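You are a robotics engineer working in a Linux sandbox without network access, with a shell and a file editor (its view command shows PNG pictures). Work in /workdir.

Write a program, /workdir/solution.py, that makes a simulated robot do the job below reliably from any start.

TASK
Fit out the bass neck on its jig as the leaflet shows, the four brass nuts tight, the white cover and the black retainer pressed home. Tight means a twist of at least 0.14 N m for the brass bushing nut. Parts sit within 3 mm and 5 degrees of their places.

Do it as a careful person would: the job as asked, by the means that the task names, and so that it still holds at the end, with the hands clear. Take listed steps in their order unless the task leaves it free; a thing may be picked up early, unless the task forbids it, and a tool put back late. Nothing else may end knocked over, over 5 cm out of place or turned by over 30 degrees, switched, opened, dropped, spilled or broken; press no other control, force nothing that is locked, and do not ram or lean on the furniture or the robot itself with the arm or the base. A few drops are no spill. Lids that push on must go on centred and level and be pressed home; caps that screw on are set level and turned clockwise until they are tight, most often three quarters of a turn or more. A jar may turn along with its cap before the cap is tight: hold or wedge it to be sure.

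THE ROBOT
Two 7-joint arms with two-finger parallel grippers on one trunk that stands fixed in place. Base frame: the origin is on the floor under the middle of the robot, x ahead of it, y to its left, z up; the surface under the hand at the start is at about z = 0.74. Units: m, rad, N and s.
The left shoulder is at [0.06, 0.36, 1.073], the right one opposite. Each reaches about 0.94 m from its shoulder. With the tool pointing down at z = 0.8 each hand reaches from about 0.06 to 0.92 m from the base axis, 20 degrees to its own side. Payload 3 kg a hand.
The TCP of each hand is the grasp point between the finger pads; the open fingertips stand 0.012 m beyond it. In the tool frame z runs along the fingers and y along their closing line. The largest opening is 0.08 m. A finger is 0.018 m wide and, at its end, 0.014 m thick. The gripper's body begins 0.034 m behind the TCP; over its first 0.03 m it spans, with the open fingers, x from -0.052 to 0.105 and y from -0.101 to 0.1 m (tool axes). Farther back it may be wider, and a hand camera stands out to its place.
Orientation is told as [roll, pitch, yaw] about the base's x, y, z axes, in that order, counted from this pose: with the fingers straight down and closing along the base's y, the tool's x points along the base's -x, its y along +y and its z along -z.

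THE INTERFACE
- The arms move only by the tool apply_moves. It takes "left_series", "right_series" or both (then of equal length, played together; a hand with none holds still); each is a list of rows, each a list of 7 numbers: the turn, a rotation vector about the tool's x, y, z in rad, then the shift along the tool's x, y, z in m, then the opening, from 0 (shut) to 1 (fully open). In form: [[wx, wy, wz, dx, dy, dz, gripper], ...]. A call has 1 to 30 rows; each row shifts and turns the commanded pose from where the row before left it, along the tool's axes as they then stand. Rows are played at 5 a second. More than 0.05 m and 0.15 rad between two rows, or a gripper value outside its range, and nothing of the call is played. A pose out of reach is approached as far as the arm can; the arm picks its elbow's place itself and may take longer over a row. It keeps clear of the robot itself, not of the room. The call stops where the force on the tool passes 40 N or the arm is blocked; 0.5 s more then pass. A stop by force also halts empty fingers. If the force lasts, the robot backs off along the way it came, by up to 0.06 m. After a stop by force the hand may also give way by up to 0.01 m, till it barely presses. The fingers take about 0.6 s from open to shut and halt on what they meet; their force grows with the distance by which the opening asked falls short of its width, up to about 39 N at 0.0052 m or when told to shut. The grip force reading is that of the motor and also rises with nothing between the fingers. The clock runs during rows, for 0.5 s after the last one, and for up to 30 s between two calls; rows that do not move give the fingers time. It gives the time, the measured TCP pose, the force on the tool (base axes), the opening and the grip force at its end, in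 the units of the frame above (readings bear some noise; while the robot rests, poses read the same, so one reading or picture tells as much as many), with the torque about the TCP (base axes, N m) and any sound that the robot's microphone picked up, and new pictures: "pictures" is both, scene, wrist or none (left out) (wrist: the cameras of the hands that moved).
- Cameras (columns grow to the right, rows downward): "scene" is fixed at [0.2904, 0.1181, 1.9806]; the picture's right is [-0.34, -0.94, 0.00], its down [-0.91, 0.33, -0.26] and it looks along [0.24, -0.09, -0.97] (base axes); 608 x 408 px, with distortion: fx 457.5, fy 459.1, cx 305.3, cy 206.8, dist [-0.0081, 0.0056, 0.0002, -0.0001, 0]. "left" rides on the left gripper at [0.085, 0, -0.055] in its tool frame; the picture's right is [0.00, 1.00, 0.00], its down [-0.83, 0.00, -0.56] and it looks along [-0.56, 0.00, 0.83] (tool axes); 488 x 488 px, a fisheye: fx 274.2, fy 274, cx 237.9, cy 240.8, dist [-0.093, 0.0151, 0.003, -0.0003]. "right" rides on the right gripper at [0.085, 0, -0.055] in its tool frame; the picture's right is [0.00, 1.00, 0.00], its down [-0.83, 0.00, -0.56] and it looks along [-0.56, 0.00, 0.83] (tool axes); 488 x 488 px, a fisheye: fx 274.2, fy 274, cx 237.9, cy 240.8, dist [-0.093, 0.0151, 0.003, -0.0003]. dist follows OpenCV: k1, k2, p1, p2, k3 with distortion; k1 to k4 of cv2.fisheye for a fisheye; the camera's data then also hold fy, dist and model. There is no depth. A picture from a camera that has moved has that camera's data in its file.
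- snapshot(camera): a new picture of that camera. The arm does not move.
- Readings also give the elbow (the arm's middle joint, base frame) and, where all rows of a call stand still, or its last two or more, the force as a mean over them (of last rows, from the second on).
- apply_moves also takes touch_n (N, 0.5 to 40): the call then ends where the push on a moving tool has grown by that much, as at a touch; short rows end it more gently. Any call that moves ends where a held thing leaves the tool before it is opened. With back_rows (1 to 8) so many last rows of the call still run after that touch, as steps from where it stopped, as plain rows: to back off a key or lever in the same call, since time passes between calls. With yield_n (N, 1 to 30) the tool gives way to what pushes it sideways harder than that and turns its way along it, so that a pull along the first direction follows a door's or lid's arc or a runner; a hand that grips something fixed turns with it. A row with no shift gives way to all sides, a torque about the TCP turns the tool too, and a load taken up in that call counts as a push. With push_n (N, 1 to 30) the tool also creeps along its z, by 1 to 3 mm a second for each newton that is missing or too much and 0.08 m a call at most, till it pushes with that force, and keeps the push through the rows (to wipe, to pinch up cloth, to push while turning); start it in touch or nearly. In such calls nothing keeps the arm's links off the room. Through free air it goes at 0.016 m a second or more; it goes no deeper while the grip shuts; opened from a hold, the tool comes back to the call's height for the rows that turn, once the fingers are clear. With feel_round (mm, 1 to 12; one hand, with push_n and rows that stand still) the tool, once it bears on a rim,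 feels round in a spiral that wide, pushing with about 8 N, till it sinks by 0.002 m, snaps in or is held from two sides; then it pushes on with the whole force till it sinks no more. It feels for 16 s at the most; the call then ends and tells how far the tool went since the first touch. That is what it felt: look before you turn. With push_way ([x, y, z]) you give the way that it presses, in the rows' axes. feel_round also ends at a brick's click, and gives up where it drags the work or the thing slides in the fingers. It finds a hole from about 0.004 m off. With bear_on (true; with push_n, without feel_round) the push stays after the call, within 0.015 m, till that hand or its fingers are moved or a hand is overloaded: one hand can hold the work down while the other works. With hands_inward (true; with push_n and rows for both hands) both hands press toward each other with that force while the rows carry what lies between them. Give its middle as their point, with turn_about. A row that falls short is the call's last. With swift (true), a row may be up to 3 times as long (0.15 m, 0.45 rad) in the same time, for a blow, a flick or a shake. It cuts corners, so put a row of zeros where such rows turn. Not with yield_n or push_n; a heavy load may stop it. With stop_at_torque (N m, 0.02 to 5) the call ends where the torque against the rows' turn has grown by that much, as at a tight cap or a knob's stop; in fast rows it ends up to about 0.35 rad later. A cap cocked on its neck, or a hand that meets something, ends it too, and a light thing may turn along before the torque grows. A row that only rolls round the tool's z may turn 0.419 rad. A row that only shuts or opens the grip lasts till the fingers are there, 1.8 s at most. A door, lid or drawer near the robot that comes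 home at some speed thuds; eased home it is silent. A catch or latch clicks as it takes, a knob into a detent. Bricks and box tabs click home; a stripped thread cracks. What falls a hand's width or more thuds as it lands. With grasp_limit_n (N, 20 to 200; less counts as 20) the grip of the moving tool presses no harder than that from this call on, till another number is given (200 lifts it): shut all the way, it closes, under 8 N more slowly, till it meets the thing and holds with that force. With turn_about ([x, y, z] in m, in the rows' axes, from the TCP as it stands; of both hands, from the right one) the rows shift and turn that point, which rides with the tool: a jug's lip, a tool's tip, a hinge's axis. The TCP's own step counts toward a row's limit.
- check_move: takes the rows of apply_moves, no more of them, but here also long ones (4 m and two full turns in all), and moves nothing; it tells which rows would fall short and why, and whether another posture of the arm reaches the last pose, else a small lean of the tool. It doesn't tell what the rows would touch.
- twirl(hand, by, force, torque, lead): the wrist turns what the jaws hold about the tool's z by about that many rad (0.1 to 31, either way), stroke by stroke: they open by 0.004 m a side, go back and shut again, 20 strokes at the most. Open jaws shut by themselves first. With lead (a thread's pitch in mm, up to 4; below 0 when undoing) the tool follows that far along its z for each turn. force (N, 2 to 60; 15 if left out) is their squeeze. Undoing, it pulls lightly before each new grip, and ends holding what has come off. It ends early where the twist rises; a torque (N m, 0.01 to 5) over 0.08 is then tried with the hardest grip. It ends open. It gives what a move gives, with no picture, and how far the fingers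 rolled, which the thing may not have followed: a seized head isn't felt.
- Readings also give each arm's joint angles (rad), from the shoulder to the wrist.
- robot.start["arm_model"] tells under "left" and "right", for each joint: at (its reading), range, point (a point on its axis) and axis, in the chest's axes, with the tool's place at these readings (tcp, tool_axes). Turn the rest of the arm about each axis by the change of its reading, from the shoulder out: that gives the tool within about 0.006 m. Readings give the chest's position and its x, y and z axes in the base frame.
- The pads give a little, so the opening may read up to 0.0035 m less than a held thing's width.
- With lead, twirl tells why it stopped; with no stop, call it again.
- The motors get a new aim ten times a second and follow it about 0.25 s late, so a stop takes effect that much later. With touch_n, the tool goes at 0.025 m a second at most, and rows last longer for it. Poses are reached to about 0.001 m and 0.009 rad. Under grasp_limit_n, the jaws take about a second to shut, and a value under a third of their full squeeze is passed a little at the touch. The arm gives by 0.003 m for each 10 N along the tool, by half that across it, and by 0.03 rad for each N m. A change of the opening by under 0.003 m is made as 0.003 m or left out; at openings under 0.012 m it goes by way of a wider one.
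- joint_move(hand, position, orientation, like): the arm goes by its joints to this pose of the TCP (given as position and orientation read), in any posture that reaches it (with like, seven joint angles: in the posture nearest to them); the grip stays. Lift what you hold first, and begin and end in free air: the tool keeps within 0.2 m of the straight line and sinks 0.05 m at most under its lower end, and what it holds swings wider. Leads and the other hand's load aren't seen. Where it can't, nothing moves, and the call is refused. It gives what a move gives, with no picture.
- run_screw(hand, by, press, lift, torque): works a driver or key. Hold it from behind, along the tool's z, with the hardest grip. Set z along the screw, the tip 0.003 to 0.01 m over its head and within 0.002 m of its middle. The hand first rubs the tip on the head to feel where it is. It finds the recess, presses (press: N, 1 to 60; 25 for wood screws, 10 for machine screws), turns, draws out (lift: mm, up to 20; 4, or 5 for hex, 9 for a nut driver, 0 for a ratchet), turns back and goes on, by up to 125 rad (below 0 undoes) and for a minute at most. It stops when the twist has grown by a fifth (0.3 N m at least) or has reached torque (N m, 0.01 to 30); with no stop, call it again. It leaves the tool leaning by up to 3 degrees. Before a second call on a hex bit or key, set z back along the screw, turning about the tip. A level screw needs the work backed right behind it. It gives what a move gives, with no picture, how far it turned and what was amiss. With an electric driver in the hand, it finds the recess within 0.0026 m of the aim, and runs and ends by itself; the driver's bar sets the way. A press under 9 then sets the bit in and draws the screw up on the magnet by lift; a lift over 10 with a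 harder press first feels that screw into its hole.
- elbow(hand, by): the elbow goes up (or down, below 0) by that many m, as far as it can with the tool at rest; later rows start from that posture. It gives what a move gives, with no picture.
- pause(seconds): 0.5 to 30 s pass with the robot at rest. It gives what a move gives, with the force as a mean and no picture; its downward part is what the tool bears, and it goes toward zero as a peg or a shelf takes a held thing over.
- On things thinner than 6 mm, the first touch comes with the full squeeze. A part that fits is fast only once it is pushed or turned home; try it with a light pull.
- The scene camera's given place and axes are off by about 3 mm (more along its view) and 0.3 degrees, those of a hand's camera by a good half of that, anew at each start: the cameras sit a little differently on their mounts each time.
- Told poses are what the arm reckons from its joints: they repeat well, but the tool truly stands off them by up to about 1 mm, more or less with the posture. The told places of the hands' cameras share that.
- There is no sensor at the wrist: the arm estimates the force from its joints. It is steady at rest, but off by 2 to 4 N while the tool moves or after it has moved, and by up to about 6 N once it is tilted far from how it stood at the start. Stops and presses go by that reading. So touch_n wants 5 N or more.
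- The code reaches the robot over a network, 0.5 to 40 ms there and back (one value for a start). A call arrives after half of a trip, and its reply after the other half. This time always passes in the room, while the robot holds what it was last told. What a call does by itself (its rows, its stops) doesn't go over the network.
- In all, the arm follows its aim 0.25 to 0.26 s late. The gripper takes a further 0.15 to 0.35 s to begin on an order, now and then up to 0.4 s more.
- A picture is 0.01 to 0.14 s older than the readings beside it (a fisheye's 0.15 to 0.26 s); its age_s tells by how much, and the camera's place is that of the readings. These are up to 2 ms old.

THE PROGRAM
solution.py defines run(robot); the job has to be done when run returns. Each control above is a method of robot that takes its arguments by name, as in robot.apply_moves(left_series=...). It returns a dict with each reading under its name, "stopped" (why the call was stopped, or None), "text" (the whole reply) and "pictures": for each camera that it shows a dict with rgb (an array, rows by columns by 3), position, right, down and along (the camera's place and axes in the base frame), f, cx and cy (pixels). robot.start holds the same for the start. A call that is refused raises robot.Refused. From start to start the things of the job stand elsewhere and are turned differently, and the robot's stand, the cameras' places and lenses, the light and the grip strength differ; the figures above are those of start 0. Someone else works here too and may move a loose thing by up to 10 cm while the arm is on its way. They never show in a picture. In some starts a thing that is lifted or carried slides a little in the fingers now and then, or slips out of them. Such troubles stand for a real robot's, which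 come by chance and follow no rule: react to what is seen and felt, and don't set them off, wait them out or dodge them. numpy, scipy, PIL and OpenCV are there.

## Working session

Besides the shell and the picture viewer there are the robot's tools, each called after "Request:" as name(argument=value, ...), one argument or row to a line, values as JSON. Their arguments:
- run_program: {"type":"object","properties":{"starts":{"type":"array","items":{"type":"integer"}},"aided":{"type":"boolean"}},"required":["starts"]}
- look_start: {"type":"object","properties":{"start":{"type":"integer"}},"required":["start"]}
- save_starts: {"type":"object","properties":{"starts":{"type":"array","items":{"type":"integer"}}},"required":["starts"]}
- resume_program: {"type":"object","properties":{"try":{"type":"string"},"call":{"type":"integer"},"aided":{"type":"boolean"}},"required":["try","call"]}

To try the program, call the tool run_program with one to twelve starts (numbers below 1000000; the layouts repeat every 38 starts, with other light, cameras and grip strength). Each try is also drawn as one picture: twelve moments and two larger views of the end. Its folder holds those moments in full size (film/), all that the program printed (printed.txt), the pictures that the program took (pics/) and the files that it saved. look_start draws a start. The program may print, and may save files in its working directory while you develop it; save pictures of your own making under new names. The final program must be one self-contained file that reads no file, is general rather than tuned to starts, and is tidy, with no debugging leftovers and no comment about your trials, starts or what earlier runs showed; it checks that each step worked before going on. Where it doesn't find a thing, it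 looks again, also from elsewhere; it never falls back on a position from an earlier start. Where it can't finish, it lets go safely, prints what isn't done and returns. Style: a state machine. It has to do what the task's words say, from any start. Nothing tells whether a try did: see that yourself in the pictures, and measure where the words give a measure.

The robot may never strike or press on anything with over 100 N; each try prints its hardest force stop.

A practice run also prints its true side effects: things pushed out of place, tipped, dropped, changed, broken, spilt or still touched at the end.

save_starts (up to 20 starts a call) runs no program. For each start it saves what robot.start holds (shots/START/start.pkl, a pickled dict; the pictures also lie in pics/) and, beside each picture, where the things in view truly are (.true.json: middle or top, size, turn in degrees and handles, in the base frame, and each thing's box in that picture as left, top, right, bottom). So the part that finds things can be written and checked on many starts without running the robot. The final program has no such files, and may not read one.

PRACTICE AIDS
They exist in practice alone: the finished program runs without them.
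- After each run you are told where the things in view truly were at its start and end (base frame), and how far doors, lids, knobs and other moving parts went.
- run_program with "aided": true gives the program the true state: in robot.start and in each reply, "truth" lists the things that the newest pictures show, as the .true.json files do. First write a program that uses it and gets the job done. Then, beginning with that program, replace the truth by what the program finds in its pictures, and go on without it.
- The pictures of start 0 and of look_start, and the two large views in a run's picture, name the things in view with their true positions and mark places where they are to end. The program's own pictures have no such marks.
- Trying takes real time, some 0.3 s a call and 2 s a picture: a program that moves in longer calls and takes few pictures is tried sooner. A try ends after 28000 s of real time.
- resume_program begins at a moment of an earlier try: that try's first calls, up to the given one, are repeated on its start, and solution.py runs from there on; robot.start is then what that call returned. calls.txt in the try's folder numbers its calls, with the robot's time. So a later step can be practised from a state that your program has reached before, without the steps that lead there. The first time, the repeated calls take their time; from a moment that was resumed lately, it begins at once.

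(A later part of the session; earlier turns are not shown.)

```bash
cd /workdir; cat src/f_finder.py
```

```text
# ---------------------------------------------------------------- finding the loose parts

def spread_directions(count):
    height, angle = 1 - (2 * np.arange(count) + 1) / count, np.arange(count) * math.pi * (3 - math.sqrt(5))
    return np.c_[np.sqrt(1 - height ** 2) * np.cos(angle), np.sqrt(1 - height ** 2) * np.sin(angle), height]


SIGHT_LINES = spread_directions(300)
LEANS = [turn(angle * np.array([math.cos(way), math.sin(way), 0])) for angle, count in ((0.3, 8), (0.6, 12))
         for way in np.arange(count) * 2 * math.pi / count]


class Kind:
    """A sort of loose part.

    rests are its directions that may point up when it lies still, period is the turn about its axis (degrees) after
    which it looks the same, lightness and warmth are the ranges of its tones.
    """

    def __init__(self, name, shape, count, rests, period, lightness, warmth):
        self.name, self.shape, self.count, self.period = name, shape, count, period
        self.rests, self.lightness, self.warmth = unit(np.array(rests, float)), lightness, warmth
        self.filling = shape.filling(150)

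    def outlines(self):
        """For each line of sight, an even choice of the edge points that show."""
        seen = [self.shape.seen_from(self.shape.middle + 0.2 * way) for way in SIGHT_LINES]
        return np.array([index[np.linspace(0, len(index) - 1, 48).astype(int)] for index in seen])

    @functools.cache
    def attitudes(self, leaning):
        """The axes that the part may have on level ground, or also leaning on something."""
        found = []
        for up in self.rests:
            axial = abs(up[2]) > 0.99
            for yaw in np.radians(np.arange(0, self.period if axial else 360, 10)):
                axes = turn(UP * yaw) @ turn_onto(up, UP)
                found += [axes] + [lean @ axes for lean in LEANS if leaning and axial]
        return np.array(found)


HEADS = Kind("machine head", MACHINE_HEAD, 4, [UP, (0, 1, -0.22), (0, -1, -0.22), (1, 0, -0.1), (-0.62, 0, -0.78)], 360,
             (0.1, 1.1), (-0.15, 0.35))
WASHERS = Kind("washer", WASHER, 4, [UP], 10, (0.1, 1.3), (-0.15, 0.45))
NUTS = Kind("brass nut", NUT, 4, [UP, (1, 0, 0)], 60, (-0.8, 1.5), (0.5, 1.5))
BONES = Kind("bone nut", BONE, 1, [UP, (0, 1, 0)], 180, (0.4, 1.6), (0.0, 0.35))
RETAINERS = Kind("retainer", RETAINER, 1, [UP, -UP, (0.9, 0, 0.44)], 10, (-1.2, 0.35), (-0.15, 0.3))
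COVERS = Kind("cover", COVER, 1, [UP, -UP, (0, 0.6, 0.8), (0, -0.6, 0.8)], 360, (0.4, 1.7), (-0.1, 0.3))
KINDS = (HEADS, COVERS, BONES, NUTS, WASHERS, RETAINERS)

Sighting = collections.namedtuple("Sighting", "kind place score")
SURE, LIKELY = 0.62, 0.42


def peaks(plan, values, least):
    """The places where the values are highest for 12 mm around, the highest first."""
    top = (values > least) & (values >= cv2.dilate(values, plan.disc(12 * MM)))
    return list(plan.flat[top][np.argsort(-values[top])])


def odd_spots(plan, pictures, terrain):
    """Places whose tones differ from those of the surface that should lie there."""
    level, surface = terrain.at(plan.flat), terrain.surface[terrain.cells(plan.flat)]
    even = cv2.morphologyEx(level, cv2.MORPH_GRADIENT, plan.disc(2 * MM)) < 1 * MM
    total, weights = np.zeros((2,) + level.shape, np.float32)
    for picture in pictures:
        tones, weight = plan.tones(picture, level, terrain)
        for sort in (GREY, WOOD, PAINT):
            mask = (weight > 0) & even & (surface == sort)
            if mask.sum() > 100:
                rest = (tones - np.median(tones[mask], 0)) / [0.3, 0.12, 0.06]
                for width in (25 * MM, 12 * MM):
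                    plain = mask / (1 + (rest ** 2).sum(2)) ** 2
                    sums = cv2.GaussianBlur(np.dstack([rest * plain[..., None], plain]).astype(np.float32), (0, 0), width / plan.cell)
                    rest -= sums[..., :3] / (sums[..., 3:] + 0.02)
                total += mask * weight * np.minimum(np.linalg.norm(rest, axis=2), 2.5)
                weights += mask * weight
    total, weights = (cv2.GaussianBlur(one, (0, 0), 4 * MM / plan.cell) for one in (total, weights))
    return peaks(plan, total / (weights + 0.15), 0.5)


def round_spots(plan, pictures, terrain):
    """Places above which a faint circle like the head of a standing retainer shows."""
    size = round(12 * MM / plan.cell)
    x, y = np.mgrid[-size:size + 1, -size:size + 1] * plan.cell
    ring = np.exp(-((np.hypot(x, y) - 9.4 * MM) / (0.7 * plan.cell)) ** 2)
    kernels = [ring * wave(2 * np.arctan2(y, x)) / ring.sum() for wave in (np.cos, np.sin)]
    found = []
    for level in (TABLE, BOARD_TOP):
        total, weights = 0, 0
        for picture in pictures:
            tones, weight = plan.tones(picture, level + 19.5 * MM, terrain)
            along, across = np.gradient(tones[..., 0])
            trust = cv2.erode(weight.astype(np.float32), np.ones((3, 3))) / (along ** 2 + across ** 2 + 0.025 ** 2)
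            for wave, kernel in zip((along ** 2 - across ** 2, 2 * along * across), kernels):
                total = total + cv2.filter2D(wave * trust, -1, kernel)
            weights = weights + cv2.filter2D(weight, -1, ring / ring.sum())
        there = (np.abs(terrain.at(plan.flat) - level) < 2 * MM) & (terrain.surface[terrain.cells(plan.flat)] != CLUTTER)
        found.append(there * total / (weights + 0.5))
    return peaks(plan, np.max(found, 0).astype(np.float32), 0.1)


def levels_near(terrain, spot, radius):
    """The heights of the surfaces round the spot, the widest first."""
    around = terrain.at(spot[:2] + radius * np.mgrid[-1:1:9j, -1:1:9j].reshape(2, -1).T)
    levels, counts = np.unique(around.round(4), return_counts=True)
    return levels[np.argsort(-counts)]


def guesses(kind, spot, pictures, terrain):
    """Poses near the spot at which the part's edges would lie well on those of the pictures, the best first."""
    shape, found = kind.shape, []
    levels = levels_near(terrain, spot, 1.3 * shape.radius)
    axes = kind.attitudes(len(levels) > 1 and kind is not HEADS)
    lowest = ((shape.corners - shape.middle) @ axes[:, 2].T).min(0)
    span = np.clip(0.75 * shape.radius, 12 * MM, 30 * MM)
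    steps = np.arange(-span, span + MM, max(2 * MM, span / 10))
    offsets = np.array([(x, y, 0) for x in steps for y in steps])
    for level in levels[:2]:
        middles = np.r_[spot[:2], level] - lowest[:, None] * UP
        score = np.zeros((len(axes), len(offsets)))
        for picture in pictures:
            index = kind.outlines[(np.einsum("oji,oj->oi", axes, picture.eye - middles) @ SIGHT_LINES.T).argmax(1)]
            points = (shape.points[index] - shape.middle) @ axes.transpose(0, 2, 1) + middles[:, None]
            pixels = picture.project(points)
            along = picture.project(points + 0.1 * MM * shape.ways[index] @ axes.transpose(0, 2, 1)) - pixels
            normal = np.rint(np.arctan2(along[..., 1], along[..., 0]) * 8 / math.pi + 4).astype(int) % 8
            _, rows, columns = picture.edge_maps.shape
            cells = (normal * rows * columns + np.rint(pixels) @ [1, columns]).astype(np.int32)
            shifts = (np.rint(picture.project(middles[0] + offsets) - picture.project(middles[0])) @ [1, columns]).astype(np.int32)
            score += picture.edge_maps.take(cells[..., None] + shifts, mode="clip").mean(1) / len(pictures)
        found += [(row.max(), middle + offsets[row.argmax()], one) for row, middle, one in zip(score, middles, axes)]
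    found.sort(key=lambda one: -one[0])
    return [pose(middle - one @ shape.middle, one) for score, middle, one in found[:300] if score > max(0.18, 0.75 * found[0][0])]


def sunk(kind, place, terrain):
    """How deep the part would reach into what lies under it."""
    points = apply(place, kind.shape.points)
    floor = np.min([terrain.at(points + [x, y, 0]) for x in (-2.5 * MM, 2.5 * MM) for y in (-2.5 * MM, 2.5 * MM)], 0)
    return (floor - points[:, 2]).max()


def middle_of(kind, place):
    return apply(place, kind.shape.middle)


def is_level(place):
    return bool(abs(place[2, 2]) > 0.9999)


def tones_fit(kind, place, pictures):
    points = apply(place, kind.filling)
    tones = np.vstack([picture.sample(picture.project(points), picture.tones) for picture in pictures])
    dim, bright = np.percentile(tones[:, 0], (40, 85))
    return bright > kind.lightness[0] and dim < kind.lightness[1] and kind.warmth[0] < np.median(tones[:, 1]) < kind.warmth[1]


def groove_depth(place, pictures):
    """How much darker the places of the bone nut's grooves are than the rest of that face; middling if it is hidden."""
    points = apply(place, np.array([[(x + beside, 0, 11.2) for x in (-15, -5, 5, 15)] for beside in (0, -2.5, 2.5)]) * MM)
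    facing = [picture for picture in pictures if unit(picture.eye - place[:3, 3]) @ place[:3, 2] > 0.25]
    light = [picture.sample(picture.project(points), picture.tones)[..., 0] for picture in facing]
    return np.mean([np.median(one[1:].mean(0) - one[0]) for one in light]) if light else 0.07


def refine(kind, guess, pictures, terrain, level):
    """The sighting that a guess leads to, with the part kept level at its height or left free."""
    loose = slack(2.5, 0.1, 0, 6 * (kind.period > 10)) if level else slack(2.5, 1.5, 8, 8)
    place = fit(kind.shape, guess, pictures, loose, (5, 3, 2, 2) + (2, 1.5) * (not level), terrain).place
    checks = [fit(kind.shape, place, [picture], slack(0.2, 0.2), (1.5,), terrain) for picture in pictures]
    weights = np.array([min(one.count / 40, 1) for one in checks])
    score = (weights @ [one.support for one in checks] + 0.1) / (weights.sum() + 0.4) - 0.05 * (not level)
    score -= 0.06 * max(sunk(kind, place, terrain) / MM - 2.5, 0)
    return Sighting(kind, place, score * tones_fit(kind, place, pictures))


def best_pictures(pictures, spot, terrain, count):
    """Those of the pictures that show the surroundings of the spot best."""
    points = np.r_[spot[:2], 0] + np.array([[0, 0, 0], [1, 1, 0], [1, -1, 0], [-1, 1, 0], [-1, -1, 0]]) * 8 * MM
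    points[:, 2] = terrain.at(points) + 8 * MM
    ranked = []
    for picture in pictures:
        shown = (picture.shows(points) & ~terrain.hides(points, picture.eye)).mean()
        way = picture.eye - points[0]
        if shown > 0.5 and np.linalg.norm(way) < 0.5:
            ranked.append((np.linalg.norm(way) / shown / unit(way)[2] ** 0.5, picture))
    return [picture for _, picture in sorted(ranked, key=lambda pair: pair[0])[:count]]


def identify(kind, spot, pictures, terrain):
    """The best sighting of such a part near the spot; its score is 0 where there is none."""
    views, found, tried = best_pictures(pictures, spot, terrain, 4), [Sighting(kind, None, 0.0)], {True: [], False: []}
    for guess in guesses(kind, spot, views, terrain) if views else []:
        uneven = len(levels_near(terrain, middle_of(kind, guess), kind.shape.radius)) > 1
        for level in [True] * is_level(guess) + [False] * (uneven or not is_level(guess)):
            if len(tried[level]) < 3 - level and all(gap(guess, other)[1] > 0.4 for other in tried[level]):
                if sunk(kind, guess, terrain) < 5 * MM:
                    tried[level].append(guess)
                    found += [refine(kind, guess, views, terrain, level)] if tones_fit(kind, guess, views) else []
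    best = max(found, key=lambda one: one.score)
    if kind is BONES and best.score > 0:
        rolled = best.place @ pose([0, 0, 11.2 * MM], turn([math.pi, 0, 0]))
        return best._replace(place=max(best.place, rolled, key=lambda place: groove_depth(place, views)))
    return best


def find_parts(wanted, plan, pictures, terrain):
    """Sightings of the wanted numbers of parts, as far as the pictures show them on that part of the bench."""
    spots, found, terrain = odd_spots(plan, pictures, terrain)[:45], [], copy.deepcopy(terrain)

    def taken(points):
        return np.mean(terrain.surface[terrain.cells(points)] == CLUTTER) > 0.2

    def accept(one, least):
        if one.score > least and not taken(apply(one.place, one.kind.filling)) and sunk(one.kind, one.place, terrain) < 5 * MM:
            found.append(one)
            terrain.add(one.kind.shape, one.place)

    for kind in filter(wanted.get, KINDS):
        enough, sightings = len(found) + wanted[kind], []
        for spot in (round_spots(plan, pictures, terrain)[:8] if kind is RETAINERS else []) + spots:
            if len(found) < enough and not taken(spot):
                sightings.append(identify(kind, spot, pictures, terrain))
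                accept(sightings[-1], SURE)
        for one in sorted(sightings, key=lambda one: -one.score):
            if len(found) < enough:
                accept(one, LIKELY)
    return found
```

```bash
cd /workdir; cat dev/build.sh dev/harness.py dev/lib.py dev/t1.py dev/t3.py dev/t4.py dev/t5.py dev/tr.py
```

```text
#!/bin/bash
# build.sh [dev files...] -> solution.py
cd /workdir; cat src/*.py > solution.py
if [ $# -gt 0 ]; then cat dev/harness.py >> solution.py; for f in "$@"; do cat dev/$f >> solution.py; done; fi
python3 -m py_compile solution.py && wc -l solution.py


# ================= dev harness =================
import pickle, os, sys, time, io, traceback, json
class Proxy:
    def __init__(s, robot, n=0):
        s._r = robot; s.start = robot.start; s.n = n; s.truth = robot.start.get('truth'); s.verbose = False; s.t = robot.start.get('t', 0)
    def __getattr__(s, name):
        f = getattr(s._r, name)
        def call(**k):
            r = f(**k); s.n += 1
            if r.get('truth'): s.truth = r['truth']
            s.t = r.get('t', s.t)
            with open('log.txt', 'a') as o:
                kk = {a: (b if not a.endswith('series') else f'{len(b)} rows sum {np.sum(b, 0)[:6].round(4).tolist()} g={b[-1][6]:.3f}') for a, b in k.items() if a != 'pictures'}
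                side = 'left' if ('left_series' in k or k.get('hand') == 'left') else 'right'
                extra = ' '.join(f"{x}={r[side + '_' + x]}" for x in ('position', 'orientation', 'force', 'torque', 'width', 'grasp_force') if side + '_' + x in r)
                notes = ' | '.join(l for l in r['text'].split('\n') if not l.startswith(('left_', 'right_', 'chest', 't:', 'truth')) and 'joints allow' not in l)
                o.write(f"{s.n} t={s.t} {name} {kk} -> stop={r.get('stopped')} {extra} :: {notes[:400]}\n")
            return r
        return call
_look = Hand.look
def _saving_look(self, *a, **k):
    p = _look(self, *a, **k); d = dict(p.__dict__); d['rgb'] = p.rgb.astype(np.uint8)
    d = {x: y for x, y in d.items() if x in ('rgb', 'focal', 'centre', 'bend', 'told', 'place', 'tool', 'width')}
    d['truth'] = self.rig.robot.truth; d['side'] = self.side
    pickle.dump(d, open(f'p{self.rig.robot.n:04d}_{self.side}.pkl', 'wb')); p.n = self.rig.robot.n
    return p
Hand.look = _saving_look
def fmt(T): return f"{(T[:3,3]*1e3).round(2).tolist()} {np.degrees(turn_vector(T)).round(2).tolist()}"
def mmdeg(s): return f"{(s[:3]*1e3).round(2).tolist()} {np.degrees(s[3:]).round(2).tolist()}"
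_G = globals()
class _P(pickle.Pickler):
    def persistent_id(s, o):
        if isinstance(o, Proxy): return ('robot', None)
        if isinstance(o, type) and _G.get(o.__name__) is o and o.__module__ == _G['__name__']: return ('g', o.__name__)
        if type(o).__module__ == _G['__name__'] and type(o).__name__ in ('Shape', 'Kind'):
            for k, v in _G.items():
                if v is o and k.isupper(): return ('g', k)
def save_state(obj, robot, tag=''):
    with open(f'state_{robot.n:04d}_{tag}.pkl', 'wb') as f: _P(f).dump((robot.n, obj))
def load_state(path, robot):
    class U(pickle.Unpickler):
        def persistent_load(s, p): return robot if p[0] == 'robot' else _G[p[1]]
    n, obj = U(open(path, 'rb')).load(); robot.n = n
    return obj
def true_pose(t):
    c = np.array(t['centre']); y = math.radians(t['yaw']); n = t['name']
    if n == 'machine head': T = pose(c, yaw=y + math.pi / 2) @ pose([-.023, 0, -.027])
    elif n == 'bass neck': T = pose(c, yaw=y) @ pose([.2935, 0, .001])
    else: T = pose(c, yaw=y + (math.pi / 2 if 'bone' in n else 0)) @ pose([0, 0, -{'headstock washer': .00075, 'bone string nut': .0056, 'brass bushing nut': .004, 'truss rod cover': .005, 'round string retainer': .01}[n]])
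    return T
def find_state(robot):
    import glob
    best = None; k = json.loads(state_key(robot.start))
    for f in sorted(glob.glob('/workdir/runs/*/state_*.pkl'), key=os.path.getmtime, reverse=True):
        m = f[:-4] + '.key'
        if not os.path.exists(m): continue
        q = json.loads(open(m).read()); d = abs(q[0] - k[0]) / 1000 + np.abs(np.array(q[1:]) - np.array(k[1:])).max()
        if best is None or d < best[0] - 1e-9: best = (d, f)
    print('resume', k, best)
    if best and best[0] < .004: return load_state(best[1], robot)
def state_key(r): return json.dumps([r.get('t'), r.get('right_position'), r.get('left_position')])
def checkpoint(obj, rig, tag):
    r = rig.reading = rig.robot.pause(seconds=0.5); save_state(obj, rig.robot, tag)
    open(f'state_{rig.robot.n:04d}_{tag}.key', 'w').write(state_key(r))
"""loads the src parts into one namespace for offline work"""
import sys,glob,pickle,os
sys.path.insert(0,'/workdir/dev')
for _f in sorted(glob.glob('/workdir/src/*.py')): exec(compile(open(_f).read(),_f,'exec'))
from v import sheet
def ori2R(o): return Rotation.from_euler('xyz',o).as_matrix()@FINGERS_DOWN
def P(f,mount=None):
    import re
    d=pickle.load(open(f,'rb'))
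    if 'told' in d:
        p=Picture.__new__(Picture); p.__dict__.update(d); p.rgb=p.rgb.astype(np.float32)
        p.tool=p.told@inverse(CAMERA_SEAT)
        if mount is not None: p.place=p.told@mount
    else:
        p=Picture(d,0.08,np.eye(4) if mount is None else mount,None); p.truth=d.get('truth')
    p.name=f
    return p
def PP(g,mount=None): return [P(f,mount) for f in sorted(glob.glob('/workdir/runs/'+g))]
def gam(im,g=0.6): return (255*(np.clip(im,0,255)/255.)**g).astype(np.uint8)
def zoom(p,at,half,n=400,things=(),g=.7,terrain=None):
    at=np.array(at,float); a=at-p.eye; d=np.linalg.norm(a); a/=d
    r=-p.place[:3,0]; r=unit(r-a*(r@a)); dn=np.cross(a,r)
    t=(np.arange(n)+.5)/n*2-1; X,Y=np.meshgrid(t*half,t*half)
    im=gam(p.sample(p.project(at+X[...,None]*r+Y[...,None]*dn),how=cv2.INTER_CUBIC)[...,::-1],g).copy()
    for S,T in things:
        idx,_,_=visible_edges(S,T,p,terrain); Q=apply(T,S.points[idx])-p.eye; Q=Q/(Q@a)[:,None]*d
        for q in Q: cv2.circle(im,(int((q@r/half+1)/2*n),int((q@dn/half+1)/2*n)),1,(0,0,255),-1)
    return im
def ortho(p,T,half,res=0.00025,grid=0.01,g=0.7):
    hx,hy=(half,half) if np.isscalar(half) else half
    a=np.arange(-hx,hx,res)+res/2; b=np.arange(hy,-hy,-res)-res/2; A,B=np.meshgrid(a,b)
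    im=gam(p.sample(p.project(apply(T,np.stack([A,B,0*A],-1))),how=cv2.INTER_CUBIC)[...,::-1],g).copy()
    if grid:
        for x in np.arange(-int(hx/grid),int(hx/grid)+1)*grid:
            for y in np.arange(-int(hy/grid),int(hy/grid)+1)*grid:
                cv2.circle(im,(int(round((x+hx)/res-.5)),int(round((hy-y)/res-.5))),3 if abs(x)+abs(y)<1e-9 else 1,(0,255,255),-1)
    return im
def show(ims,cols,name='a'): cv2.imwrite(f'/workdir/view/{name}.png',sheet(ims,cols))
def fmt(T): return f"{(T[:3,3]*1e3).round(2).tolist()} {np.degrees(turn_vector(T)).round(2).tolist()}"
def fitpar(make,par,Ts,views,free,dof=slack(3,3,0,3),reaches=(3,2,1.5,1.5),terrain=None):
    """shape parameters + one pose per group of views"""
    par=dict(par); Ts=list(Ts); use=np.nonzero(dof>0)[0]
    for reach in reaches:
        S=make(par); D=[]
        for k in free:
            p2=dict(par); p2[k]+=1e-4; D.append((make(p2).points-S.points)/1e-4)
        A=[];b=[];w=[]
        for gi,(T,vs) in enumerate(zip(Ts,views)):
            for v in vs:
                idx,px,n=visible_edges(S,T,v,terrain)
                if not len(idx): continue
                off,cl=nearest_edges(v,px,n,reach); pts=apply(T,S.points[idx])
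                pull=np.stack([((v.project(pts+1e-5*a)-px)*n).sum(1)/1e-5 for a in np.eye(3)],1)
                J=np.zeros((len(idx),len(free)+len(use)*len(Ts)))
                for j,d in enumerate(D): J[:,j]=((d[idx]@T[:3,:3].T)*pull).sum(1)
                J[:,len(free)+gi*len(use):][:,:len(use)]=np.c_[pull,np.cross(pts-T[:3,3],pull)][:,use]*dof[use]
                A.append(J);b.append(off);w.append(cl)
        A,b,w=map(np.concatenate,(A,b,w)); x=np.zeros(A.shape[1])
        for wd in (reach,.5*reach,.3*reach,.3*reach,.3*reach):
            W=w/(1+((b-A@x)/wd)**2); x=np.linalg.solve(A.T@(W[:,None]*A)+np.eye(len(x))*2,A.T@(W*b))
        for j,k in enumerate(free): par[k]+=x[j]
        for gi in range(len(Ts)):
            st=np.zeros(6); st[use]=x[len(free)+gi*len(use):][:len(use)]*dof[use]; Ts[gi]=nudged(Ts[gi],st)
    print({k:round(float(v),2) for k,v in par.items()},'support',np.mean(w*np.exp(-((b-A@x)/.9)**2)).round(3))
    return par,Ts
def cal(g,G,n=None):
    V=PP(g,np.eye(4)); G,m=calibrate(V if n is None else V[n],G); return G,m
_C={}
def data(s):
    """calibrated pictures, plate and start truth of a data run"""
    f=f'/workdir/dev/cal{s}.pkl'
    V=[v for v in PP(f'018_start{s}/p0*right.pkl',np.eye(4))]
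    if not os.path.exists(f):
        import re,ast
        t=open(f'/workdir/runs/018_start{s}/printed.txt').read(); a=[ast.literal_eval(x) for x in re.findall(r'\[[^\]]*\]',t.split('\n')[0])]
        pickle.dump((pose(np.array(a[0])*MM,turn(np.radians(a[1]))),pose(np.array(a[2])*MM,turn(np.radians(a[3])))),open(f,'wb'))
    G,m=pickle.load(open(f,'rb'))
    tint=table_tint(V[0].rgb)
    for v in V: v.place=v.told@m; v.tint=tint
    from tr import truth
    T=truth(s)
    if s==2: V=V[:-5]
    return V,G,T
STARTS=(2,9,10,12,15,18,19,20,21,24,25,32)
from lib import *
import time
ims=[]
for s in STARTS:
    V,G,T=data(s); S=V[:12]; t0=time.time()
    P0=spot_plate(V[:1]); N=find_neck(S); B=find_board(S,G); Lf=find_leaflet([V[0]]+V[6:12],G); tb=(find_table_corner([V[0]]+V[6:12],G),np.array([1.1,.6]))
    tn=[t for t in T if t['name']=='bass neck'][0]; TN=pose(tn['centre'],yaw=math.radians(tn['yaw']))@pose([.2935,0,.001])
    print(s,'plate',(step_between(G,P0)[[0,1,5]]*[1e3,1e3,57]).round(1),'neck',None if N is None else (step_between(TN,N)*np.r_[[1e3]*3,[57]*3]).round(1),'board',None if B is None else fmt(inverse(G)@B),'leaf',fmt(inverse(G)@Lf),'tab',(tb[0]-G[:2,3]).round(3),(tb[1]-G[:2,3]).round(3),round(time.time()-t0,1))
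    pickle.dump((N,B,Lf,tb),open(f'/workdir/dev/st{s}.pkl','wb'))
    to,_=WHOLE_BENCH.blend([V[0]]+V[6:12],TABLE); im=np.clip(np.dstack([to[...,0]-to[...,1]/2,to[...,0]+to[...,2],to[...,0]+to[...,1]/2])*90+70,0,255).astype(np.uint8)
    px=lambda Q:((Q[:,:2]-[.2,-.7])/.003)[:,::-1].astype(np.int32)
    for Sh,X in ((NECK,N),(BOARD,B),(LEAFLET,Lf),(JIG_BASE,G)):
        if X is not None: cv2.polylines(im,[px(apply(X,Sh.solids[0][:len(Sh.solids[0])//2]))],True,(0,0,255))
    a=px(np.array(tb)); cv2.rectangle(im,tuple(a[0].tolist()),tuple(a[1].tolist()),(0,255,0)); ims.append(im[::-1,::-1].copy())
show(ims,3)
from lib import *
np.set_printoptions(linewidth=250,suppress=True)
SH={'mach':MACHINE_HEAD,'head':WASHER,'bras':NUT,'bone':BONE,'trus':COVER,'roun':RETAINER}
H={'mach':.027,'head':.00075,'bone':.0056,'bras':.004,'trus':.005,'roun':.01}
def tp(t):
    n=t['name'][:4]; y=math.radians(t['yaw'])+(math.pi/2 if n in('mach','bone') else 0)
    return pose(t['centre'],yaw=y)@pose([-.023*(n=='mach'),0,-H[n]])
if __name__=='__main__':
  out=collections.defaultdict(list); prof=[]
  for s in STARTS:
    V,G,T=data(s)
    for t in T:
        n=t['name'][:4]
        if n not in SH or t['tilt']>3: continue
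        X=tp(t); pts=apply(X,SH[n].filling(100)); vs=nearest(V[1:12],X[:3,3],4)
        out[n].append(np.median([np.median(p.sample(p.project(pts),p.tones),0) for p in vs],0))
        if n=='bone':
            vs=nearest(V[12:],X[:3,3],3); X=fit(BONE,X,vs,slack(2,0,0,3)).place
            xs=np.arange(-20,20.1,.5); q=apply(X,np.c_[xs,0*xs,0*xs+11.2]*MM); pr=np.mean([p.sample(p.project(q),p.tones)[:,0] for p in vs],0)
            prof.append(pr-np.median(pr))
  for n,v in out.items(): v=np.array(v); print(n,len(v),*[np.percentile(v[:,c],[0,10,50,90,100]).round(2) for c in range(3)])
  for pr in prof: print([(float(xs[i]),round(float(pr[i]),2)) for i in range(3,len(xs)-3) if pr[i]==pr[i-3:i+4].min() and pr[i]<-.04])
from lib import *
from t3 import tp
import time
np.set_printoptions(linewidth=250,suppress=True)
KN={'mach':HEADS,'head':WASHERS,'bras':NUTS,'bone':BONES,'trus':COVERS,'roun':RETAINERS}
def scene(s):
    V,G,T=data(s); N,B,Lf,tb=pickle.load(open(f'/workdir/dev/st{s}.pkl','rb'))
    te=Terrain(); te.add(JIG_BASE,G,WOOD); te.add(PLATE,G,PAINT); te.add(CRADLE,G); te.add(BOARD,B,WOOD); te.add(NECK,N); te.add(LEAFLET,Lf)
    return V,G,[t for t in T if t['name'][:4] in KN],te,tb[0]
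if __name__=='__main__':
  for s in STARTS:
    V,G,T,te,c=scene(s); t0=time.time()
    plan=Plan(c+.004,G[:2,3]+[.33,.25],1.5*MM)
    A=odd_spots(plan,V[1:12],te); t1=time.time(); Rr=round_spots(plan,V[1:12],te); t2=time.time()
    out=[]
    for t in T:
        d=[np.linalg.norm(a-t['centre'][:2]) for a in A]; i=int(np.argmin(d)); out.append(f"{t['name'][:2]}{i}:{d[i]*1e3:.0f}")
        if t['name'][:4]=='roun': d=[np.linalg.norm(a-t['centre'][:2]) for a in Rr]; i=int(np.argmin(d)); out.append(f"R{i}:{d[i]*1e3:.0f}")
    print(s,len(A),len(Rr),round(t1-t0,1),round(t2-t1,1),' '.join(out))
from t4 import *
import lib
def work(s):
    V,G,T,te,c=scene(s); S=V[1:12]; t0=time.time()
    plan=Plan(c+.008,G[:2,3]+[.33,.25],1.5*MM)
    F=find_parts({K:K.count for K in KINDS},plan,S,te); out=f'== {s} {time.time()-t0:.0f}s'; ims=[]; pickle.dump([(f.kind.name,f.place) for f in F],open(f'parts{s}.pkl','wb'))
    for K in KINDS:
        out+=f'\n {K.name[:5]}'
        for f in F:
            if f is None: out+=' |'; continue
            if f.kind is not K: continue
            m=middle_of(K,f.place); j=int(np.argmin([np.linalg.norm(m-t['centre']) for t in T])); d=np.linalg.norm(m-T[j]['centre'])
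            ok=KN[T[j]['name'][:4]] is K and d<.005; dt=abs(math.degrees(tilt_of(f.place))-T[j]['tilt'])
            out+=f" {f.score:.2f}"+('' if is_level(f.place) else '~')+('' if ok else f"X{T[j]['name'][:2]}{d*1e3:.0f}")+(f'(tilt {dt:.0f})' if ok and dt>3 else '')
            if ok and K in(BONES,COVERS,RETAINERS): g=identify(K,m,V[12:],te); out+=f"[{g.score:.2f} {abs(math.degrees(tilt_of(g.place))-T[j]['tilt']):.0f}]" if g.score else '[none]'
            if K is BONES: out+=f' groove {groove_depth(f.place,best_pictures(S,m,te,4)):.2f}'
            if not ok and f.score>.42: ims.append(zoom((best_pictures(S,m,te,1)+nearest(S,m,1))[0],m,.04,200,[(K.shape,f.place)]))
    return out.replace('\n',';'),ims
if __name__=='__main__':
    import multiprocessing as mp
    cv2.setNumThreads(1); ims=[]
    with mp.Pool(2) as p:
        for r,i in p.imap(work,[int(a) for a in sys.argv[1:]] or STARTS): print(r,flush=True); ims+=i
    if ims: show(ims[:42],7)
import json,collections
def truth(s):
    best=None
    for c in ('scene','left','right'):
        t=json.load(open(f'/workdir/shots/{s}/pics/000_{c}.true.json'))['things']
        if best is None or len(t)>len(best): best=t
    return best
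if __name__=='__main__':
  for n in ('bass neck','bone string nut','truss rod cover','round string retainer'):
    print(n)
    for s in range(40):
        for t in truth(s):
            if t['name']==n: print(' ',s,t['centre'],t['yaw'],t['tilt'],t['foot_top_z'],[k for k in t if k not in('name','centre','size','yaw','tilt','foot_top_z','box')], len(truth(s)))
```

```bash
cd /workdir; cat dev/x0.py; cat dev/x7.py; cat dev/xlib.py | head -80; ls runs; ls shots/4 shots/4/pics; cat shots/4/pics/*scene*.true.json | head -c 3000
```

```text
TINT={}
def rough_plate(p,side='right'):
    im=p.rgb+10; im/=TINT.setdefault(side,np.median(im[100:300,100:380].reshape(-1,3),0))
    m=(np.log(im[...,1]/im[...,0])>0.2)&(np.log(im[...,1]/im[...,2])>0.08)
    m=cv2.morphologyEx(m.astype(np.uint8),cv2.MORPH_OPEN,np.ones((2,2)))
    v,u=np.nonzero(m); Q=p.on_level(np.c_[u,v],PLATE_TOP); G=np.median(Q,0); Q=Q[np.linalg.norm(Q-G,axis=1)<.085]
    c,_,_=cv2.minAreaRect(Q[:,:2].astype(np.float32)*1000)
    return pose([c[0]/1000,c[1]/1000,PLATE_TOP],yaw=-math.pi/2)
def settle(h,T,tol=0.35e-3,atol=0.004,n=5):
    for i in range(n):
        e=step_between(h.pose,T)
        if np.linalg.norm(e[:3])<tol and np.linalg.norm(e[3:])<atol: break
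        h.go(nudged(h.aim,e*0.7))
    print('  settle',i,mmdeg(step_between(T,h.pose)))
def calib(h,G):
    V=[]
    for yaw,pitch,d in ((0,.3,.17),(-h.sign*1.57,0.2,.15),(-h.sign*2.6,0.0,.17),(h.sign*1.2,.2,.15),(0,-0.1,.15)):
        ok=h.go(camera_on(G[:3,3],d,yaw,pitch)); V.append(h.look())
        if len(V)==1: G=rough_plate(V[0],h.side)
    G,h.mount=calibrate(V,G); print(h.side,'plate',fmt(G),'mount',fmt(h.mount))
    return G
def things(robot,name): return [true_pose(t) for t in robot.all if t['name']==name]
def best_yaw(h,place,yaws):
    return min(yaws,key=lambda y:abs(h.wrist(pose(place,pointing(y)))))
def land(h,T,tol=0.3e-3,n=6):
    """re-approach till within tol sideways"""
    off=np.zeros(6); errs=[]
    aim=T
    for i in range(n):
        if i: h.go(nudged(aim,np.r_[.002,.002,.003,0,0,0]))
        h.go(aim); p=h.look(); e=step_between(T,p.tool)
        if np.linalg.norm(e[:2])<tol and np.linalg.norm(e[3:])<.008: break
        errs.append(step_between(aim,p.tool)); aim=nudged(T,-np.mean(errs,0))
    print('   land',i,mmdeg(e)); return p
def fresh(robot,name,near):
    c=[true_pose(t) for t in robot.truth if t['name']==name]
    return min(c,key=lambda T:np.linalg.norm(T[:2,3]-near[:2,3]))
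def heading(T): return yaw_of(T[:3,:3]@FINGERS_DOWN)
def travel(h,T,z=.87):
    if h.aim[2,3]<z-.003: h.go(pose([*h.aim[:2,3],z],h.aim[:3,:3]))
    h.go(pose([*T[:2,3],max(z,T[2,3])],T[:3,:3]))
    if T[2,3]<z: h.go(T,.15)
def say(h,tag): print('   ',tag,fmt(h.pose)[:28],'F',h.read('force'),'w',h.width,h.read('grasp_force'),(h.rig.reading['stopped'] or '')[:60],[l for l in h.rig.reading['text'].split('\n') if l.startswith(('sound','heard','feel','felt','note'))])
def do_mh(robot,R,G):
    for M,(px,py) in zip(things(robot,'machine head'),POSTS):
        goal=G@pose([px*MM,py*MM,POCKET_FLOOR-PLATE_TOP],yaw=math.copysign(math.pi/2,py))
        R.opening=.04
        for k in range(2):
            dy=wrap(yaw_of(goal)-yaw_of(M))
            def cost(y): return max(abs(R.wrist(pose(M[:3,3],pointing(y)))),abs(R.wrist(pose(goal[:3,3],pointing(y+dy)))))
            y=min((yaw_of(M)+k*math.pi/2 for k in range(4)),key=cost)
            travel(R,pose([*M[:2,3],.83],pointing(y))); p=R.look(); M2=fresh(robot,'machine head',M)
            if gap(M,M2)[0]<.003: break
            M=M2
        f=fit(MACHINE_HEAD,M,[p],slack(3,0,0,4)); print('MH',mmdeg(step_between(M,f.place)),round(f.support,2),'rel yaw',round(math.degrees(wrap(y-yaw_of(M))))); M=f.place
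        T=pose(M[:3,3]+UP*.029,pointing(y)); R.go(T,.1); p=R.look()
        R.set_opening(0); held=inverse(p.tool)@M; held[1,3]=0
        travel(R,shifted(goal@inverse(held),UP*.009))
        p=land(R,shifted(goal@inverse(held),UP*.009),.5e-3); f=fit(MACHINE_HEAD,held,[p.from_tool()],slack(1.5,.3,0,3)); print('   in hand',mmdeg(step_between(held,f.place)),round(f.support,2))
        ok=R.go(shifted(R.aim,-UP*.013),.02,touch_n=7); e=step_between(goal,R.pose@held); print('   down',ok,mmdeg(e))
        if e[2]>.002:
            rig=R.rig; rig.play({R:[R.still()]*3},push_n=8,feel_round=3); R.aim=R.pose; print('   feel',mmdeg(step_between(goal,R.pose@held)),rig.reading['text'].split('\n')[0][:300])
        R.set_opening(.024); R.go(shifted(R.aim,UP*.06),.12)
        f=fit(MACHINE_HEAD,goal,[R.look()],slack(2,0,0,4),blockers=[(PLATE,G)]); print('   placed',mmdeg(step_between(goal,f.place)),round(f.support,2))
POST=Shape([(disc(13.8),0,7.2),(disc(9.2),7.2,24.3)],creases=False)
def notes(rig): return ' | '.join(l for l in rig.reading['text'].split('\n') if not l.startswith(('left_','right_','chest','t:','truth')) and 'joints allow' not in l)[:400]
def posts_on(N): return [(POST,N@pose([x*MM,y*MM,0])) for x,y in POSTS]
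def pick(robot,h,S,name,M,yaws,dz,w,sl=slack(3,0,0,4),hover=.06):
    for k in range(2):
        y=yaws(M); h.opening=w
        travel(h,pose(M[:3,3]+UP*hover,pointing(y))); p=h.look(); M2=fresh(robot,name,M)
        if gap(M,M2)[0]<.004: break
        M=M2
    f=fit(S,M,[p],sl); print(name,mmdeg(step_between(M,f.place)),round(f.support,2)); M=f.place
    T=pose(M[:3,3]+UP*dz,pointing(y)); h.go(T,.08); p=h.look(); print('   at',mmdeg(step_between(T,p.tool)))
    h.set_opening(0); held=inverse(p.tool)@M; held[1,3]=0; say(h,'closed')
    h.go(shifted(h.aim,UP*.03),.05)
    f=fit(S,held,[h.look().from_tool()],slack(1.5,.2,0,3)); print('   in hand',mmdeg(step_between(held,f.place)),round(f.support,2),h.width)
    return held
def aim_at(h,N,S,held,spot,y,hover=.06):
    T=pose(spot+UP*hover,pointing(y)); travel(h,T); p=h.look()
    f=fit(HEAD,N,[p],slack(1.5,0,0,.3),(3,2,1.5),posts_on(N)+[(S,p.tool@held)]); print('   head',mmdeg(step_between(N,f.place)),round(f.support,2),f.count)
    g=fit(S,held,[p.from_tool()],slack(1.5,.2,0,3)); print('   in hand',mmdeg(step_between(held,g.place)),round(g.support,2),h.width)
    return f.place,p
def clamp(h,T,m=.03):
    for _ in range(40):
        if h.spare_reach(T)>m: break
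        T=shifted(T,-.005*unit((T[:3,3]-h.shoulder)*[1,1,0]))
    return T
def run(robot):
    robot=Proxy(robot); rig=Rig(robot); R,L=rig.right,rig.left; al=robot.truth
    rig.go({L:pose([.45,.5,1.05],pointing()),R:pose([.5,-.15,1.10],pointing(0,.15))})
    G=rough_plate(R.look()); G=calib(R,G); g=G[:3,3]*[1,1,0]+UP*TABLE
    for dx,dy,yaw in ((-.1,.05,0),(-.1,-.15,0),(-.1,-.35,0),(.12,-.35,1.6),(.12,-.17,2.6),(.1,.03,2.6)):
        ok=R.go(clamp(R,camera_on(g+[dx,dy,0],.26,yaw,.35))); R.look()
        if not ok: print('short',dx,dy,rig.reading['stopped'])
    for t in al:
        if t['name'][:4] in('bone','trus','roun') or t['tilt']>3:
            c=np.array(t['centre']); b=R.bearing(c); near=c[0]>g[0]+.05 and c[1]>g[1]-.3
            for yaw in ((b-1.,b,b+1.) if near else (b-1.2,b+.8,b+2.9)):
                T=clamp(R,camera_on(c,.15,yaw,.1)); ok=R.follow([shifted(T,UP*.03),T]); R.look()
                if not ok: print('short',t['name'],rig.reading['stopped'])
    if abs(g[0]-.615)<.01 and abs(g[1]+.026)<.01:
        R.go(pose([.45,-.2,1.0],pointing(0))); L.go(pose([.45,.25,1.0],pointing(0)))
        H=np.array([.42,0,.97]); A=pose(H,pointing(math.pi/2,-math.pi/2)); B=pose(H,turn([-math.pi/2,0,0])@pointing(0))
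        R.opening=.04;L.opening=.03
        print(rig.go({R:A,L:B@pose([0,0,-.15])}),R.read('joint angles'),L.read('joint angles')); L.look(); R.look()
        for d in (.06,.02,.01,0,-.005):
            print(d,L.go(B@pose([0,0,-d]),.05),mmdeg(step_between(B,L.pose)),mmdeg(step_between(A,R.pose)),L.read('force'),notes(rig))
            if d in(.06,0): L.look(); R.look()
        L.go(B@pose([0,0,-.2])); print(L.go(pose([.45,.25,1.0],pointing(0))),R.go(pose([.45,-.1,.97],pointing(0))))
        R.opening=.08
        for yaw in (0,1.57):
            R.go(pose([.45,-.1,.97],pointing(yaw)))
            print(L.go(camera_on(np.array([.45,-.1,1.02]),.25,-1.57,-.9))); L.look(); print('R',R.look().tool.tolist())
import math, pickle, time
import numpy as np, cv2
from scipy.spatial.transform import Rotation as Rot
R0=np.diag([-1.,1.,-1.])
def rz(a): return Rot.from_rotvec([0,0,a]).as_matrix()
def ry(a): return Rot.from_rotvec([0,a,0]).as_matrix()
def rx(a): return Rot.from_rotvec([a,0,0]).as_matrix()
def ori2R(o): return Rot.from_euler('xyz',o).as_matrix()@R0
def R2ori(R): return Rot.from_matrix(R@R0.T).as_euler('xyz')
def down(yaw=0,pitch=0,roll=0): return rz(yaw)@ry(pitch)@rx(roll)@R0
class X:
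    def __init__(s,robot):
        s.r=robot; s.last=robot.start; s.g={h:min(1,robot.start[h+'_width']/0.08) for h in('left','right')}; s.n=0; s.log=[]
    def pose(s,h): return np.array(s.last[h+'_position']),ori2R(s.last[h+'_orientation'])
    def rows(s,h,p,R,g=None,step=0.04,astep=0.14,frm=None):
        p0,Ra=frm or s.pose(h)
        g=s.g[h] if g is None else g
        rv=Rot.from_matrix(Ra.T@R).as_rotvec()
        n=max(1,int(math.ceil(max(np.linalg.norm(p-p0)/step,np.linalg.norm(rv)/astep))))
        out=[];Rc=Ra
        for i in range(n):
            out.append([*map(float,rv/n),*map(float,Rc.T@((p-p0)/n)),float(g)])
            Rc=Rc@Rot.from_rotvec(rv/n).as_matrix()
        return out
    def play(s,h,rows,**k):
        k.setdefault('pictures','none')
        for i in range(0,len(rows),30):
            s.last=s.r.apply_moves(**{h+'_series':rows[i:i+30]},**k)
            s.g[h]=rows[i:i+30][-1][6]
            if s.last['stopped']: print('STOP',s.last['stopped']); break
        return s.last
    def go(s,h,p,R=None,g=None,step=0.04,astep=0.14,**k):
        p=np.array(p,float); R=s.pose(h)[1] if R is None else R
        r=s.play(h,s.rows(h,p,R,g,step,astep),**k)
        q,Q=s.pose(h)
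        print(h,'go',p.round(4),'err mm',((q-p)*1e3).round(1),'deg',np.degrees(Rot.from_matrix(Q@R.T).as_rotvec()).round(2),'F',r[h+'_force'],'w',r[h+'_width'],'t',r['t'])
        return r
    def grip(s,h,g,**k):
        r=s.play(h,[[0,0,0,0,0,0,g]],**k); print('grip',g,r[h+'_width'],r[h+'_grasp_force']); return r
    def snap(s,cam,tag=''):
        r=s.r.snapshot(camera=cam); s.n+=1
        d=dict(r['pictures'][cam]); d['truth']=r.get('truth'); d['reading']={k:v for k,v in r.items() if k not in('pictures','truth')}
        pickle.dump(d,open(f'snap_{s.n:03d}_{cam}{tag}.pkl','wb'))
        return r
    def camgo(s,h,target,dist,yaw=0,pitch=0,**k):
        """camera looks at target from dist"""
        R=down(yaw,pitch); al=R@np.array([-.562,0,.827])
        c=np.array(target)-al*dist
        return s.go(h,c-R@np.array([.085,0,-.055]),R,**k)
def ray(c,uv):
    uv=np.atleast_2d(np.array(uv,float)); K=np.array([[c['f'],0,c['cx']],[0,c['fy'],c['cy']],[0,0,1]])
    if c['model']=='fisheye': n=cv2.fisheye.undistortPoints(uv[:,None],K,np.array(c['dist'],float))[:,0]
    else: n=cv2.undistortPoints(uv[:,None],K,np.array(c['dist'],float))[:,0]
    return n[:,:1]*c['right']+n[:,1:]*c['down']+c['along']
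def onz(c,uv,z):
    d=ray(c,uv); return c['position']+d*((z-c['position'][2])/d[:,2:])
def proj(c,P):
    P=np.array(P,float); q=(P-c['position'])@np.array([c['right'],c['down'],c['along']]).T
    if c['model']=='fisheye':
        r=np.hypot(q[...,0],q[...,1])+1e-12; t=np.arctan2(r,q[...,2]); k=c['dist']; t2=t*t
        s=t*(1+t2*(k[0]+t2*(k[1]+t2*(k[2]+t2*k[3]))))/r
        x,y=q[...,0]*s,q[...,1]*s
    else:
        a,b=q[...,0]/q[...,2],q[...,1]/q[...,2]; k=c['dist']; r2=a*a+b*b; s=1+k[0]*r2+k[1]*r2*r2+k[4]*r2**3
        x=a*s+2*k[2]*a*b+k[3]*(r2+2*a*a); y=b*s+k[2]*(r2+2*b*b)+2*k[3]*a*b
    return np.stack([x*c['f']+c['cx'],y*c['fy']+c['cy']],-1)
002_start1
004_start0
005_start9
006_start0
006_start10
006_start12
006_start15
006_start19
006_start2
006_start20
006_start21
006_start24
006_start27
006_start3
006_start35
007_start5
007_start7
008_start5
008_start7
009_start5
010_start5
011_start7
012_start4
012_start5
012_start7
013_start5
014_start5
015_start5
016_start5
017_start5
018_start10
018_start12
018_start15
018_start18
018_start19
018_start2
018_start20
018_start21
018_start24
018_start25
018_start32
018_start9
shots/4:
pics
start.pkl

shots/4/pics:
000_left.json
000_left.png
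000_left.true.json
000_right.json
000_right.png
000_right.true.json
000_scene.json
000_scene.png
000_scene.true.json
{"time_s": 0.0, "things": [{"name": "machine head", "centre": [0.393, -0.156, 0.767], "size": [0.029, 0.07, 0.054], "yaw": -45.0, "tilt": 0, "foot_top_z": [0.74, 0.794], "box": [250, 271, 269, 298]}, {"name": "machine head", "centre": [0.458, -0.235, 0.767], "size": [0.029, 0.07, 0.054], "yaw": -107.0, "tilt": 0, "foot_top_z": [0.74, 0.794], "box": [291, 273, 326, 301]}, {"name": "machine head", "centre": [0.48, -0.296, 0.767], "size": [0.029, 0.07, 0.054], "yaw": -85.0, "tilt": 0, "foot_top_z": [0.74, 0.794], "box": [320, 286, 353, 316]}, {"name": "machine head", "centre": [0.419, -0.444, 0.767], "size": [0.029, 0.07, 0.054], "yaw": -118.0, "tilt": 0, "foot_top_z": [0.74, 0.794], "box": [347, 343, 392, 376]}, {"name": "bass neck", "centre": [0.439, 0.282, 0.753], "size": [0.747, 0.083, 0.026], "yaw": -88.0, "tilt": 0, "foot_top_z": [0.74, 0.766], "box": [118, 146, 276, 264]}, {"name": "headstock washer", "centre": [0.575, -0.177, 0.757], "size": [0.023, 0.023, 0.002], "yaw": -90.0, "tilt": 0, "foot_top_z": [0.756, 0.758], "box": [328, 248, 338, 255]}, {"name": "headstock washer", "centre": [0.575, -0.229, 0.757], "size": [0.023, 0.023, 0.002], "yaw": -90.0, "tilt": 0, "foot_top_z": [0.756, 0.758], "box": [344, 259, 355, 266]}, {"name": "headstock washer", "centre": [0.575, -0.281, 0.757], "size": [0.023, 0.023, 0.002], "yaw": -90.0, "tilt": 0, "foot_top_z": [0.756, 0.758], "box": [361, 270, 372, 278]}, {"name": "headstock washer", "centre": [0.575, -0.333, 0.757], "size": [0.023, 0.023, 0.002], "yaw": -90.0, "tilt": 0, "foot_top_z": [0.756, 0.758], "box": [379, 283, 391, 291]}, {"name": "bone string nut", "centre": [0.408, -0.318, 0.746], "size": [0.005,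 0.04, 0.012], "yaw": -158.0, "tilt": 0, "foot_top_z": [0.74, 0.751], "box": [306, 319, 326, 332]}, {"name": "brass bushing nut", "centre": [0.545, -0.047, 0.744], "size": [0.019, 0.022, 0.008], "yaw": 114.0, "tilt": 0, "foot_top_z": [0.74, 0.748], "box": [283, 232, 292, 239]}, {"name": "brass bushing nut", "centre": [0.602, -0.38, 0.744], "size": [0.019, 0.022, 0.008], "yaw": -12.0, "tilt": 0, "foot_top_z": [0.74, 0.748], "box": [406, 294, 418, 303]}, {"name": "brass bushing nut", "centre": [0.692, -0.013, 0.744], "size": [0.019, 0.022, 0.008], "yaw": 148.0, "tilt": 0, "foot_top_z": [0.74, 0.748]}, {"name": "brass bushing nut", "centre": [0.484, -0.17, 0.744], "size": [0.019, 0.022, 0.008], "yaw": -21.0, "tilt": 0, "foot_top_z": [0.74, 0.748], "box": [294, 266, 304, 275]}, {"name": "truss rod cover", "centre": [0.658, -0.408, 0.745], "size": [0.04, 0.021, 0.01], "yaw": -118.0, "tilt": 0, "foot_top_z": [0.74, 0.75], "box": [432, 285, 447, 299]}, {"name": "round string retainer", "centre": [0.708, -0.478, 0.75], "size": [0.019, 0.019, 0.02], "yaw": -104.0, "tilt": 0, "foot_top_z": [0.74, 0.76], "box": [482, 292, 493, 303]}]}
```

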